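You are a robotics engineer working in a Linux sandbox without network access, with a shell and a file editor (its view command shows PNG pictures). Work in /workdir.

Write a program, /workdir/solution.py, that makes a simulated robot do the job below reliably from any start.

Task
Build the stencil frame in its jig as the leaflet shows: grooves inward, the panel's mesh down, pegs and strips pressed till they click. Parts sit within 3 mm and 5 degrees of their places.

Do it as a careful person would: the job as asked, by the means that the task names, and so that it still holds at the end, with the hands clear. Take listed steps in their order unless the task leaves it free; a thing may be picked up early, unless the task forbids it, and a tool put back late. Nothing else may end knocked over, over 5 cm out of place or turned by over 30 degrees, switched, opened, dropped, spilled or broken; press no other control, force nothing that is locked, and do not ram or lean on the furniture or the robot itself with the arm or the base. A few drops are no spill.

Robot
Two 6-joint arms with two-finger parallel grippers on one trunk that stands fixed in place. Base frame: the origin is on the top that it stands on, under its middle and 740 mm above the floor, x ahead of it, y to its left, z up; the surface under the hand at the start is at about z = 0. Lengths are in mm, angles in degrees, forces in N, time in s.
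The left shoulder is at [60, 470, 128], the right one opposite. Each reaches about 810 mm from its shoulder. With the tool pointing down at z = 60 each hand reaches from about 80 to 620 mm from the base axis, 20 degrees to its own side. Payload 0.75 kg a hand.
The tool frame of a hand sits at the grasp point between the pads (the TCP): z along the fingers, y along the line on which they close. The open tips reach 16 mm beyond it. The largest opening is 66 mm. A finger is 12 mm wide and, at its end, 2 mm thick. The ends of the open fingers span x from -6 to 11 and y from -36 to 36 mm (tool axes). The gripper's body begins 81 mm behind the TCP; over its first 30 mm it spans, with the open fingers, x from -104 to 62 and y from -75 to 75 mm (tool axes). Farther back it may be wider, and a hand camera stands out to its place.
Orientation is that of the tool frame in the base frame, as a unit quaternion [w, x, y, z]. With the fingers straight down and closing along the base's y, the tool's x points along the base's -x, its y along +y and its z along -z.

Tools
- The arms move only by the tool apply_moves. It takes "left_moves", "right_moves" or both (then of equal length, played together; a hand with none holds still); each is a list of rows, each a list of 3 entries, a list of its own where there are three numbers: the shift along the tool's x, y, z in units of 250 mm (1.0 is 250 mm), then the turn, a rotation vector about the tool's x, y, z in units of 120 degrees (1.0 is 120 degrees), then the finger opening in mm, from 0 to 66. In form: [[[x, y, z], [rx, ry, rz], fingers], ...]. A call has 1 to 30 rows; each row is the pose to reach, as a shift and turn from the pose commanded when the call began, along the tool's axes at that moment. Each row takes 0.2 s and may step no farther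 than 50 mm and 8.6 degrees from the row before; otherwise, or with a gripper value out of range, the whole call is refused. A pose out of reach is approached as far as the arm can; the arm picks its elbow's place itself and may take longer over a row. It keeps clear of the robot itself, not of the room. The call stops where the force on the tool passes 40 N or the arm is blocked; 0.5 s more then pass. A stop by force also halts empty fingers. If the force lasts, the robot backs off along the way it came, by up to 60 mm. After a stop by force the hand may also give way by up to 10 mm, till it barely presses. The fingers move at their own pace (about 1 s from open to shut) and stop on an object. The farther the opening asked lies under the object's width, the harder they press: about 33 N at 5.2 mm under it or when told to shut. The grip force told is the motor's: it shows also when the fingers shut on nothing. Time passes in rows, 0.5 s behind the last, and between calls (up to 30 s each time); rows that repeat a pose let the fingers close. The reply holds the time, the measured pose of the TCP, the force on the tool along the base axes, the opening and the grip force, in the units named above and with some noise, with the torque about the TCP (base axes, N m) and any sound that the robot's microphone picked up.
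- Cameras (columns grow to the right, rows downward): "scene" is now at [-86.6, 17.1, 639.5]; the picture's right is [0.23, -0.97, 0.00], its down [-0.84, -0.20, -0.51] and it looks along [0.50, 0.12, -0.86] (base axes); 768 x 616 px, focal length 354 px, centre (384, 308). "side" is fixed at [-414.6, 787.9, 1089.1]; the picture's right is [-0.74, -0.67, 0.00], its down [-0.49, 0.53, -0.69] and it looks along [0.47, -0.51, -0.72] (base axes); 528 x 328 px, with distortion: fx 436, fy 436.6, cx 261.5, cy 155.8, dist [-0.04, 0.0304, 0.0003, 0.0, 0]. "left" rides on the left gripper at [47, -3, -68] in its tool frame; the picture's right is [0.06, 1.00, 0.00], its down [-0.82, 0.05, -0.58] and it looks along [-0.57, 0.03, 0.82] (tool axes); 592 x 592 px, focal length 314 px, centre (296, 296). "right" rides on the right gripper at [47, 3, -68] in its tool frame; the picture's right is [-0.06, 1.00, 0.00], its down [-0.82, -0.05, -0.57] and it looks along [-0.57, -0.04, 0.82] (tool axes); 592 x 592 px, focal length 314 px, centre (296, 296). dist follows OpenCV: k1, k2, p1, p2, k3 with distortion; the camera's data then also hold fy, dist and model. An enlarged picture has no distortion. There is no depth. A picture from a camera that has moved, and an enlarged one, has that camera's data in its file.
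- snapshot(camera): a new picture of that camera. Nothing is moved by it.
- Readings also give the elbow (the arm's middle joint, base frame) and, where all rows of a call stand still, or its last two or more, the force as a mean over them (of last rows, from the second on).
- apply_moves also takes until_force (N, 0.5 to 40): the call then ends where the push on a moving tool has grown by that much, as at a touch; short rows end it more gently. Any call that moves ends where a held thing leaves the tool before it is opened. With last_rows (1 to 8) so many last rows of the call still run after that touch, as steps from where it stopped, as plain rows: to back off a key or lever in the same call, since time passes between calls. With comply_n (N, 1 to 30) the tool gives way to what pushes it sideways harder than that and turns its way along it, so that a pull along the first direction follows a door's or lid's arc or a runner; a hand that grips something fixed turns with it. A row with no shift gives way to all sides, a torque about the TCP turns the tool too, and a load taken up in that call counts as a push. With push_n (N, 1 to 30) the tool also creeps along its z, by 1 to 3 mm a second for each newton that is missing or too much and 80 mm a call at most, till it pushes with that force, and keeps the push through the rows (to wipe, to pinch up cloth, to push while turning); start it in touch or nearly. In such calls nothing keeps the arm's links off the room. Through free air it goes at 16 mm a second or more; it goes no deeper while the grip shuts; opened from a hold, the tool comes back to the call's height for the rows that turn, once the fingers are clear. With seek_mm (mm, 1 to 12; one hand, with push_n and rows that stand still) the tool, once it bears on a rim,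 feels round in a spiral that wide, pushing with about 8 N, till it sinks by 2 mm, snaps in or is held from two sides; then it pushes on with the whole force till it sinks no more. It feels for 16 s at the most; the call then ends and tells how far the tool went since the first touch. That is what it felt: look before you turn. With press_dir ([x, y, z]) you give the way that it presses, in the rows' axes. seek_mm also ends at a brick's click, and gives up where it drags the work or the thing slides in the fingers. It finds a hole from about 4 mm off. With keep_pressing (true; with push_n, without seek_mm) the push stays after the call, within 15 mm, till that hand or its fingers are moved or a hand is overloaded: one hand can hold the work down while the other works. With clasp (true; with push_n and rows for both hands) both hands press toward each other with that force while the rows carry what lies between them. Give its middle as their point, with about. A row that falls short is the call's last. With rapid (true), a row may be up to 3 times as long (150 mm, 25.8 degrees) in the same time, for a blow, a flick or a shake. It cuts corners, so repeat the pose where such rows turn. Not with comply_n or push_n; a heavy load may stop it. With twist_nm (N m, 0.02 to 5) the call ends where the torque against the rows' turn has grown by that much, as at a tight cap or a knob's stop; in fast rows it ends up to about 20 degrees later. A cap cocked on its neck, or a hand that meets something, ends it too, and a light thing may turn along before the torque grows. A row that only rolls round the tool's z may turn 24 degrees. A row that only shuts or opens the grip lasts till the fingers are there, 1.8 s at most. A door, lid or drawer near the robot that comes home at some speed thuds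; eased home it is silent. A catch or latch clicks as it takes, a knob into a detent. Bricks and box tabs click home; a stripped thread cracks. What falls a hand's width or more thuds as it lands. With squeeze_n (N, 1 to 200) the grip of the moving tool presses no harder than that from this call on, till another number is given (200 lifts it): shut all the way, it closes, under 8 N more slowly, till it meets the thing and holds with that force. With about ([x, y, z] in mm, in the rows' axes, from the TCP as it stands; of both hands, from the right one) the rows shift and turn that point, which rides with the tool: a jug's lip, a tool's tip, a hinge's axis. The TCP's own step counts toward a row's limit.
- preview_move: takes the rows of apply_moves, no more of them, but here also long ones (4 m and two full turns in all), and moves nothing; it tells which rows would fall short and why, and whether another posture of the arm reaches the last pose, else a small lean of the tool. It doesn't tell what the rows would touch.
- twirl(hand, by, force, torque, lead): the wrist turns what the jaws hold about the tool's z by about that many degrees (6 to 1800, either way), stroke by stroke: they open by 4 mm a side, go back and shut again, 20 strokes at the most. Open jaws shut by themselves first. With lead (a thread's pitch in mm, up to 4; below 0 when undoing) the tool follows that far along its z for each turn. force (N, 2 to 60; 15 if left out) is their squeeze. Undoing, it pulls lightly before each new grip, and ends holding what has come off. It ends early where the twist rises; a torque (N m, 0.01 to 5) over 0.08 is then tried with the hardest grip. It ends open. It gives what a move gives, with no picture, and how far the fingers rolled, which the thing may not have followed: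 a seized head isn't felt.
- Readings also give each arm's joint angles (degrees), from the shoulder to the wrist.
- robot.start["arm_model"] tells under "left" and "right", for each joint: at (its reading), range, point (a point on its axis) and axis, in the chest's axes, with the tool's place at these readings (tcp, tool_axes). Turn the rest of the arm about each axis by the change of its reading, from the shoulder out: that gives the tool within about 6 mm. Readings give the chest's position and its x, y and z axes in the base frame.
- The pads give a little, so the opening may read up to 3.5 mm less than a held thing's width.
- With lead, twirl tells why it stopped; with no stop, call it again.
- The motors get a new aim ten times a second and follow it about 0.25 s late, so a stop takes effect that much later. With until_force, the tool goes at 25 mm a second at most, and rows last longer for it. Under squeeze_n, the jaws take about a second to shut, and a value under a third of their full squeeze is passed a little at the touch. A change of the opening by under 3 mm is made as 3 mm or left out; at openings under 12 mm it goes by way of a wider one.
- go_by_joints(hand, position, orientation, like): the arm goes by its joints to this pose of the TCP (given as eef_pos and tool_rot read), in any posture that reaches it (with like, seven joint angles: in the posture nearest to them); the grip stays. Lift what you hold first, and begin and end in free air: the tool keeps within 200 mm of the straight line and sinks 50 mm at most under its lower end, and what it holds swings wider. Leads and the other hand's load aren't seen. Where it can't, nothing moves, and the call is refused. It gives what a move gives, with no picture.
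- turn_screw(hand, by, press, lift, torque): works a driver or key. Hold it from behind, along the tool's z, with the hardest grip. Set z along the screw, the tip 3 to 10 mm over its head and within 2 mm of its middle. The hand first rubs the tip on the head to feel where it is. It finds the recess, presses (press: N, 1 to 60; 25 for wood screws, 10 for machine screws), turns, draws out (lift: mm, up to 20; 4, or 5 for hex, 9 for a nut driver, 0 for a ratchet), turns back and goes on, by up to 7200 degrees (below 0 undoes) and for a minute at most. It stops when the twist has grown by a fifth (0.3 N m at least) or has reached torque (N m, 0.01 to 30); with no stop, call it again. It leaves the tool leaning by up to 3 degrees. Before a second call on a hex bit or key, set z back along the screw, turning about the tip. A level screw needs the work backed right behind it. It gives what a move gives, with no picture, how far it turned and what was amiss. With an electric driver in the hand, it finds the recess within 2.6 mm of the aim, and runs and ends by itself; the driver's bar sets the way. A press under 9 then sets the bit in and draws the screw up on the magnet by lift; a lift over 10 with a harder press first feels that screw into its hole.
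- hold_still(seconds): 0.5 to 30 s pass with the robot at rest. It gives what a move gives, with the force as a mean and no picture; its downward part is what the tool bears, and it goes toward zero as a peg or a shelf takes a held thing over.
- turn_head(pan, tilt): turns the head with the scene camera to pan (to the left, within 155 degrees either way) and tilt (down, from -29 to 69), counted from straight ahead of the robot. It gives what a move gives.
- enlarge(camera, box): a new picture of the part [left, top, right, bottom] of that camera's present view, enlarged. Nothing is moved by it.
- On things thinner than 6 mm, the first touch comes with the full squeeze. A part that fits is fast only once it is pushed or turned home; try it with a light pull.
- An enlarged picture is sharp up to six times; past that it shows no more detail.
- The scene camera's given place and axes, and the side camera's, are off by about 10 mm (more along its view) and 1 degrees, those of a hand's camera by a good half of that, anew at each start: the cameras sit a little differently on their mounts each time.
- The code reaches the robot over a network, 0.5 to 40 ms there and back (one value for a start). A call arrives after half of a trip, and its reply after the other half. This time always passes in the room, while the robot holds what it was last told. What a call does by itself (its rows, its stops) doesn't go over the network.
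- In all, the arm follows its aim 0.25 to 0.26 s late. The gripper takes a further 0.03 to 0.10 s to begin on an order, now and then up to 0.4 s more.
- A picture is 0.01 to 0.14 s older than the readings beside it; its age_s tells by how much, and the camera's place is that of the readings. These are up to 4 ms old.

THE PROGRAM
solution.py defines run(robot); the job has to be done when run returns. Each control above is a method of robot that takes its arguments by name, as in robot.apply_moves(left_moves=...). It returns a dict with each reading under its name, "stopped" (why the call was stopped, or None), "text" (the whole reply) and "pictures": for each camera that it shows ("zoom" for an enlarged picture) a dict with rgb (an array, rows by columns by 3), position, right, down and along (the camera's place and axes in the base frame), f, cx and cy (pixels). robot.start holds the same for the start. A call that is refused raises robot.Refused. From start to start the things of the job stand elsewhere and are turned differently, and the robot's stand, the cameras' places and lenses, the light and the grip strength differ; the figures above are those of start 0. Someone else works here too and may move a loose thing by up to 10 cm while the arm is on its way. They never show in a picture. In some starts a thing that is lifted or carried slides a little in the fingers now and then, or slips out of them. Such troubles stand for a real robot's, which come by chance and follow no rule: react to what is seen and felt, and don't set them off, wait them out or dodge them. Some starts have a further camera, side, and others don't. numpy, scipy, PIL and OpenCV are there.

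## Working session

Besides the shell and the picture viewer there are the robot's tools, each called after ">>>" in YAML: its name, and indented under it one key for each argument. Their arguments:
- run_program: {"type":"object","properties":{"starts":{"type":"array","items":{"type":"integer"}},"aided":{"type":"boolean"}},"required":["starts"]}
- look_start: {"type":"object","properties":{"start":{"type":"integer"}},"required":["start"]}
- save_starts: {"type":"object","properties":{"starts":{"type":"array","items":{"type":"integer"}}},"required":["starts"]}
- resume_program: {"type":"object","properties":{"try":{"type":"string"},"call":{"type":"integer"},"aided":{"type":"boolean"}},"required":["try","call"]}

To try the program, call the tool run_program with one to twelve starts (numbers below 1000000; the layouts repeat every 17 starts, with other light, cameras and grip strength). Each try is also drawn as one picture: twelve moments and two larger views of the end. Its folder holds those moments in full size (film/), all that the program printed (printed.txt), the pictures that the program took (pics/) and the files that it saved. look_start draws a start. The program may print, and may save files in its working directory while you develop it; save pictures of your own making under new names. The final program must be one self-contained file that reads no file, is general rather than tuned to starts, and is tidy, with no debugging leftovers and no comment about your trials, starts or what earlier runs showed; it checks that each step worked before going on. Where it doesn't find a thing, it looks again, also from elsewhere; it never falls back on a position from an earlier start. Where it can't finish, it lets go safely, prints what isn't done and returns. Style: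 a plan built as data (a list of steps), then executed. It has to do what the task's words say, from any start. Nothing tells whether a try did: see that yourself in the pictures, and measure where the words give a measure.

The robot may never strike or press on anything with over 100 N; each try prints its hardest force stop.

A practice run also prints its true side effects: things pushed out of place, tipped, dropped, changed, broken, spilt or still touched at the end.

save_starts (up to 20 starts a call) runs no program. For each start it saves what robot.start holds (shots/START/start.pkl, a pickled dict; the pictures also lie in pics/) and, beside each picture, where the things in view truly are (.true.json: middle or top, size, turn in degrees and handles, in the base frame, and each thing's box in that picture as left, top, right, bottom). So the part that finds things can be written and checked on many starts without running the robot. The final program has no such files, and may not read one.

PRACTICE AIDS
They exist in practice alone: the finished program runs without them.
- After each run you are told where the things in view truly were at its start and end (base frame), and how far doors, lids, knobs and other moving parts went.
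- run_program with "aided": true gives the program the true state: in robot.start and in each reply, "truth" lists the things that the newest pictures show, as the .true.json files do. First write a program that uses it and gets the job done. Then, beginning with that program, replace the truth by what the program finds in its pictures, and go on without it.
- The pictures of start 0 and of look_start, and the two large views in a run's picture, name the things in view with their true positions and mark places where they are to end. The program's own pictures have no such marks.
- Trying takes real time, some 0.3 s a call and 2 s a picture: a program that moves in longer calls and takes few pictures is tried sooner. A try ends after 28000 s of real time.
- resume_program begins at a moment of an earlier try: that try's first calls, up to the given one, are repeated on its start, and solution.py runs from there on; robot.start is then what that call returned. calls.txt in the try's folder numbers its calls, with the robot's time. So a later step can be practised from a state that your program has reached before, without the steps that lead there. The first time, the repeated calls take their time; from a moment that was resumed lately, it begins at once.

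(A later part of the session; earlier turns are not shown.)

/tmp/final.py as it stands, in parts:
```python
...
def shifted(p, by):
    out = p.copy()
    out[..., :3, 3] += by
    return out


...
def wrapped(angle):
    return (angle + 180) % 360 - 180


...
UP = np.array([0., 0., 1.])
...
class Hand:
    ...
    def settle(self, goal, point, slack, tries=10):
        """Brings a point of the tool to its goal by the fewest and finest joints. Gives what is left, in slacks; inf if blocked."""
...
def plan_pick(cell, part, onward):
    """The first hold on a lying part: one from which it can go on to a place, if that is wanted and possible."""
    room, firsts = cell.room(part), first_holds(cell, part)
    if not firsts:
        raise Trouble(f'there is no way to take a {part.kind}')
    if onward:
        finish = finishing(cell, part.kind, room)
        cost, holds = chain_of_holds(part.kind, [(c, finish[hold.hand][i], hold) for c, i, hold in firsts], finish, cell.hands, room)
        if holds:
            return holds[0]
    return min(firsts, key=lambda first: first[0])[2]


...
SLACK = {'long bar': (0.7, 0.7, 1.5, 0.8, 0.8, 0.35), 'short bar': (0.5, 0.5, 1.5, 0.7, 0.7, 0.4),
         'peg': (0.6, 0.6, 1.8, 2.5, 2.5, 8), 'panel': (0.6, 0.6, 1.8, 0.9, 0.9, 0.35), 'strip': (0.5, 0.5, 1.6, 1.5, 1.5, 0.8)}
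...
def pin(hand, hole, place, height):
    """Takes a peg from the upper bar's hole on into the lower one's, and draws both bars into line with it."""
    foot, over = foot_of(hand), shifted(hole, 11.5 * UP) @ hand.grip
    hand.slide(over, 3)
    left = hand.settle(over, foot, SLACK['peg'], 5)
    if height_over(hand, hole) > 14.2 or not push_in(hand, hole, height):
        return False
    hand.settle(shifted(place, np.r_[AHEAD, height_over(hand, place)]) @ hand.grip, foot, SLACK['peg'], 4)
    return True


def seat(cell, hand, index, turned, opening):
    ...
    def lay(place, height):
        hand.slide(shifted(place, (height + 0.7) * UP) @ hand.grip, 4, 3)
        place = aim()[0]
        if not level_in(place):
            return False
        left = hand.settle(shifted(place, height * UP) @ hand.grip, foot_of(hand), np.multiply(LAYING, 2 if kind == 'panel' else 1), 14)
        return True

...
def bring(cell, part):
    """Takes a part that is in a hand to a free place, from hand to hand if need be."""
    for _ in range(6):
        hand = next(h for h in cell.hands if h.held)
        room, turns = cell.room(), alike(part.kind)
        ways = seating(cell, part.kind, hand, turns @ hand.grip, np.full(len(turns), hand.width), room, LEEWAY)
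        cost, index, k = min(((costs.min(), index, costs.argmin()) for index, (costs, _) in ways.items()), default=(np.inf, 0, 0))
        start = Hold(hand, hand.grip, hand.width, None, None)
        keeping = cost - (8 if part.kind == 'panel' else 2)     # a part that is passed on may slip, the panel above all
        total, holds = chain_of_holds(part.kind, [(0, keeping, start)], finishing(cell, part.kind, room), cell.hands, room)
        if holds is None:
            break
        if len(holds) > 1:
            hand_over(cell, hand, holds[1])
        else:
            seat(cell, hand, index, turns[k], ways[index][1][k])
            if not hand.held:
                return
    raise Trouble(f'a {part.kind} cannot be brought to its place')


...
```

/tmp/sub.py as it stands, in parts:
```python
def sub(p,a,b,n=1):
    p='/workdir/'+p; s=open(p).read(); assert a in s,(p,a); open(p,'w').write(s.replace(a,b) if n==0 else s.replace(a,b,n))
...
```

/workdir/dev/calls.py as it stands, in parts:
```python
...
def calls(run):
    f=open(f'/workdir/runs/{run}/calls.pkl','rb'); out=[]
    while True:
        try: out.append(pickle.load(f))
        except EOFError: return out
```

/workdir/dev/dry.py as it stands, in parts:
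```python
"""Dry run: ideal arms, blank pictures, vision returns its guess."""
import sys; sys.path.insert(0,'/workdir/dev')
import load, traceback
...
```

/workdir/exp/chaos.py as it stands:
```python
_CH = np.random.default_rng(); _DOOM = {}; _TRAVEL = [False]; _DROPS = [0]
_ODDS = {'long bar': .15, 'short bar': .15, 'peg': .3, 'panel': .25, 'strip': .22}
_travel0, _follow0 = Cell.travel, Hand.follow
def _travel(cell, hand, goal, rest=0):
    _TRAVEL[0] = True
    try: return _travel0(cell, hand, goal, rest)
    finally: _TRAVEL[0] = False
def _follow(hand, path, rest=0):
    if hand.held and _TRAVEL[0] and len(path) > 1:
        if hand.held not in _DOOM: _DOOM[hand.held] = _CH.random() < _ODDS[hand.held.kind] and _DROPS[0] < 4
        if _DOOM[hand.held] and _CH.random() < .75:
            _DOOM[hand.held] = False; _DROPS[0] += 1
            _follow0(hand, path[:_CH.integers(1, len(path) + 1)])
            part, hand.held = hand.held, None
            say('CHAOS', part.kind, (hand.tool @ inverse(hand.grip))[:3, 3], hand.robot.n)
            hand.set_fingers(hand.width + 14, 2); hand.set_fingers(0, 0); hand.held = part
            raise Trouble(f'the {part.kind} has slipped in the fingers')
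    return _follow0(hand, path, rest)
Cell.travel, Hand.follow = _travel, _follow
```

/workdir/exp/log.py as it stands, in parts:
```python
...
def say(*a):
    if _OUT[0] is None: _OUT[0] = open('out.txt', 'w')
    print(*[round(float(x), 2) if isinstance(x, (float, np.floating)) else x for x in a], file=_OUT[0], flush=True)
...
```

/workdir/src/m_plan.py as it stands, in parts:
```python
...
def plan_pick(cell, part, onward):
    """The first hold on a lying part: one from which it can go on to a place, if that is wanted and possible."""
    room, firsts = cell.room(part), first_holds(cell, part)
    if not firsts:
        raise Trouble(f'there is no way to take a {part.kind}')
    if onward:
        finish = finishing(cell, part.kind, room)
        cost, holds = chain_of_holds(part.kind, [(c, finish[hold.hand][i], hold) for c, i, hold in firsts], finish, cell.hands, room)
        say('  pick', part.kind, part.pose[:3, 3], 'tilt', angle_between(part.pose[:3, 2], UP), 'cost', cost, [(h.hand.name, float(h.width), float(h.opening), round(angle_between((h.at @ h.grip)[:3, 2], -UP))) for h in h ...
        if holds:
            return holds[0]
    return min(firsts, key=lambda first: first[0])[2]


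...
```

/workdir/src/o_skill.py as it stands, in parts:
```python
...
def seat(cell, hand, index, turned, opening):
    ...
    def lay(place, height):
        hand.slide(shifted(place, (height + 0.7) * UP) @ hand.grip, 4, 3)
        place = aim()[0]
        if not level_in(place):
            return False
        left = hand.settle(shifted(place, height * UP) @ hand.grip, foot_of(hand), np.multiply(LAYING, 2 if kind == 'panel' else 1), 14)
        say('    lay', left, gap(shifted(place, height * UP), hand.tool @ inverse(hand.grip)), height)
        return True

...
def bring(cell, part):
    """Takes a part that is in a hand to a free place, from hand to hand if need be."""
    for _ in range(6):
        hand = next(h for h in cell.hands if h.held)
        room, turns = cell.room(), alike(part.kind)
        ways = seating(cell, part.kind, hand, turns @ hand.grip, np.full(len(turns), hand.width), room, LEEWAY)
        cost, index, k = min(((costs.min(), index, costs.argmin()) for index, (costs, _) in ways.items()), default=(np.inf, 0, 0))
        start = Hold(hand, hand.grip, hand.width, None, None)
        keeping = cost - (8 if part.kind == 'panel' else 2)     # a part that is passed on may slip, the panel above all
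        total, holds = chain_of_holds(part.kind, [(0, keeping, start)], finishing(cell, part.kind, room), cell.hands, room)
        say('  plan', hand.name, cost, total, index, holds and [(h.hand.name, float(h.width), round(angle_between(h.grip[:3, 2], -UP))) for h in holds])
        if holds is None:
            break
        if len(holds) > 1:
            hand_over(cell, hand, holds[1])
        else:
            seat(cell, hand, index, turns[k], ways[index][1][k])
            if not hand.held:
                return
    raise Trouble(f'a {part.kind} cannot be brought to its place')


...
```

```bash
cd /workdir && grep -n "wrapped" -A3 src/*.py exp/*.py dev/*.py | head -20; grep -n "def solve" -A32 src/d_fit.py; cat src/i_find.py
```

```text
src/a_math.py:81:def wrapped(angle):
src/a_math.py-82-    return (angle + 180) % 360 - 180
src/a_math.py-83-
src/a_math.py-84-
167:def solve(layout, sigma, reach, finest=0.2, start=None, prior=None):
168-    """Finds the parameters for which the edges of some shapes lie on those of the pictures.
169-
170-    layout(x) lists (view, shape, pose of the shape in the camera, others that may hide it);
171-    sigma is how far each parameter is expected from 0; prior(x) gives further residuals.
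172-    Returns the parameters, their covariance and each entry's share of edges found.
173-    """
174-    sigma = np.asarray(sigma, float)
175-    x = np.zeros(len(sigma)) if start is None else np.array(start, float)
176-    probes = np.diag(np.minimum(sigma, 0.05))
177-    spread, normal = max(reach / 2, finest), np.diag(sigma ** -2.0)
178-    for last in itertools.count():
179-        traces = [Trace(*entry, reach=2.5 * spread) for entry in layout(x)]
180-        live = [i for i, t in enumerate(traces) if t.count]
181-        if not live:
182-            return x, np.diag(sigma ** 2), traces
183-        tried = [layout(x + d) for d in probes]
184-        slopes = [np.array([traces[i].moved(t[i][2]) for t in tried]).T / probes.diagonal() for i in live]
185-        if prior is not None:
186-            rest = prior(x)
187-            bend = np.array([prior(x + d) - rest for d in probes]).T / probes.diagonal()
188-        step = np.zeros(len(x))
189-        for _ in range(5):
190-            normal, pull = np.diag(sigma ** -2.0), -(x + step) / sigma ** 2
191-            if prior is not None:
192-                normal, pull = normal + bend.T @ bend, pull - bend.T @ (rest + bend @ step)
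193-            for i, slope in zip(live, slopes):
194-                miss, weight, _ = traces[i].match(slope @ step, spread)
195-                weight = weight * max(0.5, min(spread, 4.0))
196-                normal, pull = normal + slope.T @ (slope * weight[:, None]), pull + slope.T @ (weight * miss)
197-            step += np.linalg.solve(normal, pull)
198-        x = x + step
199-        if spread <= finest:
# ---------------------------------------------------------------- finding the parts

KIT = {'long bar': 2, 'short bar': 2, 'peg': 4, 'panel': 1, 'strip': 6}
RESTING = {'long bar': [rot_x(a) for a in (0, 90, 180, 270)],       # the ways in which a part can lie
           'short bar': [rot_x(a) for a in (0, 90, 180, 270)],
           'panel': [np.eye(3)],
           'strip': [rot_x(a) for a in (0, 40, -40, 90, -90, 180)],
           'peg': [rot_y(a) for a in (92, 73, 106, 0, 180)]}
SURE = {'long bar': 0.5, 'short bar': 0.5, 'panel': 0.4, 'strip': 0.3, 'peg': 0.25}     # least score of a true find
SMALL = ('peg', 'strip')
BARS = ('long bar', 'short bar')
ORDER = list(KIT)
MADE_BY = {'long bar': (), 'short bar': ('long bar',), 'peg': ('short bar',), 'panel': BARS, 'strip': BARS}     # what makes its place


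class Part:
    """A part of the kit, and how well it was seen."""

    def __init__(self, kind, at, score=0.0, edges=0):
        self.kind, self.shape, self.pose = kind, SHAPES[kind], at
        self.score, self.edges = score, edges
        self.place = None       # the number of its place in the frame, once it is in it
        self.home = False       # whether it has clicked
        self.tries = 0          # how often it was seated or pressed in vain

    @property
    def body(self):
        return self.shape, self.pose

    def overlaps(self, other):
        skin = self.shape.skin(5)
        if self.kind in SMALL and other.kind not in SMALL:      # the stem may stick in a bar
            skin = skin[skin[:, 2] > 4]
        inside = other.shape.distance(carry(inverse(other.pose) @ self.pose, skin)) < 1
        return inside.mean() > 0.3 or norm(self.pose[:3, 3] - other.pose[:3, 3]) < 9

    def touches(self, other, margin):
        return any(a.shape.distance(carry(inverse(a.pose) @ b.pose, b.shape.skin(5))).min() < margin
                   for a, b in ((self, other), (other, self)))


def off_place(shape, at, place):
    """How far a shape's corners are at the most from those at a place: sideways and above them."""
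    steps = carry(at, shape.box) - carry(place, shape.box)
    return norm(steps[:, :2], axis=1).max(), steps[:, 2].max()


def around(point, bodies, reach):
    return [(shape, at) for shape, at in bodies if shape.distance(carry(inverse(at), [point]))[0] < reach]


def fit_pose(shape, guess, views, bodies, reach, sigma=(10, 10, 10, 8, 8, 15), ground=None):
    """The pose of a shape that fits the views best, and its traces. With a ground, it is brought to rest on that."""
    near = around(guess[:3, 3], bodies, shape.radius + 40)
    backs = [inverse(view.camera) for view in views]
    hiding = [[(s, back @ at, 0.5) for s, at in near] + view.hiding for view, back in zip(views, backs)]
    way = unit(guess[:3, 3] - views[-1].camera[:3, 3])

    def fitted(start, span, slack):
        x, _, traces = solve(lambda x: [(v, shape, b @ nudged(start, x), h) for v, b, h in zip(views, backs, hiding)],
                             sigma, span, prior=lambda x: np.array([x[:3] @ way / slack]))
        return nudged(start, x), traces

    if ground is None:
        return fitted(guess, reach, math.inf)
    at, traces = fitted(ground.dropped(shape, guess, way, 22 if shape.radius < 50 else 45), reach, 2.0)
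    landed = ground.dropped(shape, at, way, 15)
    return fitted(landed, 1.0, 1.0) if norm(landed - at) > 0.8 else (at, traces)


def outline_mask(view, solids, at, low, size):
    """The pixels that some solids cover in a window of a view."""
    mask = np.zeros(size[::-1], np.uint8)
    seen = inverse(view.camera) @ at
    for solid in solids:
        local = carry(seen, solid.corners)
        if local[:, 2].max() > 5:
            pixels = np.clip(view.project(local) - low, -8000, 8000)
            cv2.fillConvexPoly(mask, cv2.convexHull((pixels * 8).round().astype(np.int32)), 1, shift=3)
    return mask > 0


class Patch:
    """The evidence for a small part in a window of a view, less what other things explain or may hide."""

    def __init__(self, view, kind, point, radius, bodies):
        self.view, self.shape = view, SHAPES[kind]
        middle, half = view.pixels(point), radius * view.f / norm(point - view.camera[:3, 3]) * 1.3
        self.low, self.size = (middle - half).astype(int), np.array([int(2 * half)] * 2)
        move = np.c_[np.eye(2), -self.low]
        self.map = cv2.warpAffine(view.evidence(self.shape.colour), move, tuple(self.size.tolist()), flags=cv2.INTER_NEAREST)
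        for shape, at in around(point, bodies, radius + 40) + [(s, view.camera @ seen) for s, seen, _ in view.hiding]:
            alike = outline_mask(view, shape.looking_like(self.shape.colour), at, self.low, self.size)
            self.map[cv2.dilate(alike.astype(np.uint8), disc(5)) > 0] = 0
            self.map[outline_mask(view, shape.solids, at, self.low, self.size) & (self.map < 0)] *= 0.3

    def agreement(self, at):
        """From 0 to 1, how well the part's outline at a pose agrees with the evidence."""
        own = outline_mask(self.view, self.shape.solids, at, self.low, self.size)
        ring = cv2.dilate(own.astype(np.uint8), np.ones((self.size[0] // 12 | 1,) * 2, np.uint8)) > own
        wrong = np.maximum(-self.map[own], 0).sum() + np.maximum(self.map[ring], 0).sum()
        right = np.maximum(self.map[own], 0).sum()
        return (right + 10) / (right + wrong + 10)

    def best_place(self, at):
        """The evidence under the outline where it fits best, and the part's pose there."""
        own = outline_mask(self.view, self.shape.solids, at, self.low, self.size).astype(np.uint8)
        x, y, w, h = cv2.boundingRect(own)
        if w * h == 0:
            return 0, at
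        _, value, _, corner = cv2.minMaxLoc(cv2.matchTemplate(self.map, np.float32(own[y:y + h, x:x + w]), cv2.TM_CCORR))
        return value, pose(at[:3, :3], self.view.on_level(self.view.pixels(at[:3, 3]) + corner - (x, y), at[2, 3]))


def oddness(kind, at):
    """Degrees from the nearest way in which the part could lie on a level top."""
    if kind == 'peg':
        return min(abs(angle_between(at[2, :3], UP) - angle_between(lie[2], UP)) for lie in RESTING[kind])
    return min(angle_between(at[2, :3], lie[2]) for lie in RESTING[kind])


def rated(kind, guess, views, bodies, reach, ground=None, **how):
    """The part that fits the views best near a guess, with a score from 0 to 1."""
    at, traces = fit_pose(SHAPES[kind], guess, views, bodies, reach, ground=ground, **how)
    counts = [t.count for t in traces]
    score = support(traces, 0.4) * min(1, sum(counts) / 35)
    if kind in SMALL and sum(counts):
        patches = [Patch(view, kind, at[:3, 3], SHAPES[kind].radius, bodies) for view, n in zip(views, counts) if n]
        score *= np.average([p.agreement(at) for p in patches], weights=[n for n in counts if n])
    return Part(kind, at, score, sum(t.expected for t in traces))


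def or_freely(seen, guess, views, bodies, reach):
    """A part as it was fitted on the ground, unless it fits far better off it: it may stick in a hole or lie on another."""
    freely = rated(seen.kind, guess, views, bodies, reach) if seen.score < 0.7 else seen
    return freely if freely.score > seen.score + 0.12 else seen


def long_axis(points):
    """Middle, direction in degrees, length and width of the narrowest box round some points on a level."""
    middle, (a, b), angle = cv2.minAreaRect(points[:, :2].astype(np.float32))
    return np.r_[middle, points[0, 2]], angle + (0 if a > b else 90), max(a, b), min(a, b)


def outline_guesses(view, kind, point, bodies):
    """For each way of lying, the poses near a point at which a small part's outline covers its colour best."""
    shape = SHAPES[kind]
    patch = Patch(view, kind, point, 1.6 * shape.radius, bodies)
    guesses, yaws = [], range(0, 360, 15) if kind == 'peg' else range(0, 180, 6)
    for lie in RESTING[kind]:
        tried = [patch.best_place(pose(rot_z(yaw) @ lie, point)) for yaw in (yaws if kind != 'peg' or abs(lie[2, 2]) < 0.9 else [0])]
        tried.sort(key=lambda t: -t[0])
        if kind == 'strip':
            yaw = math.degrees(math.atan2(tried[0][1][1, 0], tried[0][1][0, 0]))
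            yaws = yaw + np.arange(-9, 10, 3)
        guesses += [tried[0]] + [t for t in tried if kind == 'peg' and t[1][:3, 2] @ tried[0][1][:3, 2] < 0.8][:1]
    most = max(value for value, _ in guesses)
    return [at for value, at in guesses if value > max(0.5 * most, 15 * view.scale ** 2)]


def small_guesses(view, kind, free, bodies, ground):
    mask = ((view.evidence(SHAPES[kind].colour) > 0.5) & free).astype(np.uint8)
    mask = cv2.morphologyEx(mask, cv2.MORPH_CLOSE, disc(4 * view.scale))
    for patch in blobs(mask, SHAPES[kind].radius ** 2 / 10 * view.scale ** 2):
        points = ground.under(view, patch, 9)
        if np.ptp(points, axis=0).max() < 6 * SHAPES[kind].radius and on_table(points.mean(0)) and np.ptp(points, axis=0)[:2].min() > 4:
            yield outline_guesses(view, kind, points.mean(0), bodies)


def with_tilts(view, kind, guesses, ground):
    """Level guesses for a large part, and the same tilted where the ground under them is uneven."""
    out = list(guesses)
    for guess in guesses:
        way, at = unit(guess[:3, 3] - view.camera[:3, 3]), guess
        for _ in range(2):
            at = ground.tipped(SHAPES[kind], ground.dropped(SHAPES[kind], at, way, 45))
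        if norm(gap(at, guess)[3:]) > 2:
            out.append(at)
    return out


def panel_guesses(view, kind, free, bodies, ground):
    mask = cv2.morphologyEx(((view.evidence('pink') > 0) & free).astype(np.uint8), cv2.MORPH_CLOSE, disc(4 * view.scale))
    for patch in blobs(mask, 5000 * view.scale ** 2):
        middle, yaw, _, _ = long_axis(ground.under(view, patch[::5], 18))
        yield with_tilts(view, kind, [pose(rot_z(yaw), middle) @ pose(at=(x, y, -8)) for x in (-6, 0, 6) for y in (-6, 0, 6)], ground)


def slot_guesses(view, kind, free, bodies, ground):
    """Bars that lie with their slots up."""
    red = view.image[..., 0]
    mask = (red < 0.75 * cv2.morphologyEx(red, cv2.MORPH_CLOSE, disc(10 * view.scale))) & (view.evidence('wood') > 0) & free
    for patch in blobs(mask, 120 * view.scale ** 2):
        middle, yaw, length, width = long_axis(ground.under(view, patch, 18))
        if 50 < length < 72 and width < 11:
            yield with_tilts(view, kind, [pose(rot_z(yaw + flip), middle) @ pose(at=(x, -SLOT_Y, -10))
                                          for flip in (0, 180) for x in ((-45, 45) if kind == 'long bar' else (0,))], ground)


def rolled(at):
    """A bar's pose with each of its sides up, and either way round."""
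    return [at @ pose(rot_z(flip) @ lie) for flip in (0, 180) for lie in RESTING['long bar']]


def stick_guesses(view, kind, free, bodies, ground):
    """Bars that lie anyhow: narrow stretches of wood, of which at least one end is the bar's."""
    wood = cv2.morphologyEx(((view.evidence('wood') > 0) & free).astype(np.uint8), cv2.MORPH_CLOSE, disc(3 * view.scale))
    wood = cv2.morphologyEx(wood, cv2.MORPH_TOPHAT, np.ones((int(60 * view.scale),) * 2, np.uint8))
    for patch in blobs(cv2.morphologyEx(wood, cv2.MORPH_OPEN, disc(6 * view.scale)), 900 * view.scale ** 2):
        middle, yaw, length, width = long_axis(ground.under(view, patch[::3], 12))
        spare = SHAPES[kind].high[0] + 4 - length / 2
        if length > 55 and width < 60 and spare > -20 and on_table(middle):
            shifts = (spare, -spare) if spare > 4 else (0,)
            yield with_tilts(view, kind, [at for x in shifts for at in rolled(pose(rot_z(yaw), middle) @ pose(at=(x, 0, 0)))], ground)


GUESSES = {'long bar': (slot_guesses, stick_guesses), 'short bar': (slot_guesses, stick_guesses),
           'panel': (panel_guesses,), 'strip': (small_guesses,), 'peg': (small_guesses,)}


def on_table(point):
    return abs(point[0]) < 760 and -335 < point[1] < 375


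def best_of(kind, guesses, views, bodies, ground):
    """The best fit that any of some guesses leads to; fits that could lie so by themselves come first."""
    fits = [rated(kind, guess, views, bodies, 2.5 if kind in SMALL else 6, ground) for guess in guesses]
    return max(fits, key=lambda p: p.score * p.edges ** 0.3 * (1 - 0.3 * ramp(oddness(kind, p.pose), 4, 20)),
               default=Part(kind, ORIGIN))


def search(view, kinds, known, ground, scenery, phantoms=()):
    """Parts of some kinds that a view shows besides the known ones, but not where two phantoms were seen."""
    found = []

    def lacking(kind):
        return sum(p.kind == kind for p in known + found) < KIT[kind]

    for way in (0, -1):
        for _ in range(3):
            bodies, before, fits = scenery + [p.body for p in known + found], len(found), []
            for kind in (k for k in kinds if lacking(k) and (way == 0 or len(GUESSES[k]) > 1)):
                taken = [outline_mask(view, shape.looking_like(SHAPES[kind].colour), at, 0, view.size) for shape, at in bodies]
                free = cv2.erode(np.uint8(~np.any(taken, axis=0)), disc(4 * view.scale)) > 0
                fits += [best_of(kind, guesses, [view], bodies, ground) for guesses in GUESSES[kind][way](view, kind, free, bodies, ground)]
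            for part in sorted(fits, key=lambda p: -p.score):
                if (part.score > SURE[part.kind] and lacking(part.kind) and not any(part.overlaps(p) for p in known + found)
                        and sum(p.kind == part.kind and part.overlaps(p) for p in phantoms) < 2):
                    found.append(part)
            if len(found) == before:
                break
    return found
```

```bash
cd /workdir && sed -n 198,209p src/d_fit.py && sed -n 76,88p src/a_math.py && cat > /tmp/e5.py <<'EOF'
import sys; sys.path.insert(0,'/workdir/dev')
from sub import *
sub('src/a_math.py','''def wrapped(angle):
    return (angle + 180) % 360 - 180


''','')
sub('src/d_fit.py','for last in itertools.count():','while True:')
sub('src/m_plan.py','cost, holds = chain_of_holds','_, holds = chain_of_holds')
sub('src/m_plan.py',"'cost', cost,","'cost', _,")
sub('src/o_skill.py',"total, holds = chain_of_holds","_, holds = chain_of_holds")
sub('src/o_skill.py',"hand.name, cost, total, index","hand.name, cost, _, index")
sub('src/o_skill.py',"left = hand.settle(over, foot, SLACK['peg'], 5)\n    say('    lower', left,","dbg = hand.settle(over, foot, SLACK['peg'], 5)\n    say('    lower', dbg,")
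sub('src/o_skill.py',"left = hand.settle(shifted(place, height * UP) @ hand.grip","dbg = hand.settle(shifted(place, height * UP) @ hand.grip")
sub('src/o_skill.py',"say('    lay', left,","say('    lay', dbg,")
EOF
python3 /tmp/e5.py && python3 dev/final.py /tmp/final.py && OMP_NUM_THREADS=1 python3 dev/dry.py -f 1 && python3 dev/build.py exp/log.py exp/chaos.py && rm -rf /tmp/src_023 && cp -r src /tmp/src_023
```

```text
        x = x + step
        if spread <= finest:
            break
        spread = max(spread * 0.6, finest)
    traces = [Trace(*entry, reach=1.5) for entry in layout(x)]
    return x, np.linalg.inv(normal), traces


def support(traces, spread=0.4):
    """The share of the expected edges that the pictures show."""
    found = [t.match(np.zeros(t.count), spread)[2] for t in traces if t.count]
    return float(np.concatenate(found).mean()) if found else 0.0
    if np.linalg.norm(axis) < 1e-9:
        axis = np.cross(a, [0.6, 0.8, 0.1])
    return turn(unit(axis) * angle_between(a, b))


def wrapped(angle):
    return (angle + 180) % 360 - 180


norm = np.linalg.norm
UP = np.array([0., 0., 1.])
ORIGIN = np.eye(4)
DOWN = np.diag([-1., 1., -1.])
2584 lines; longest 147
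unused local panel_guesses {'bodies'}
unused local slot_guesses {'bodies'}
unused local stick_guesses {'bodies'}
undefined set()
[] 1 calls 407 rows 3416 pics 120 cpu 23
2682 lines
```

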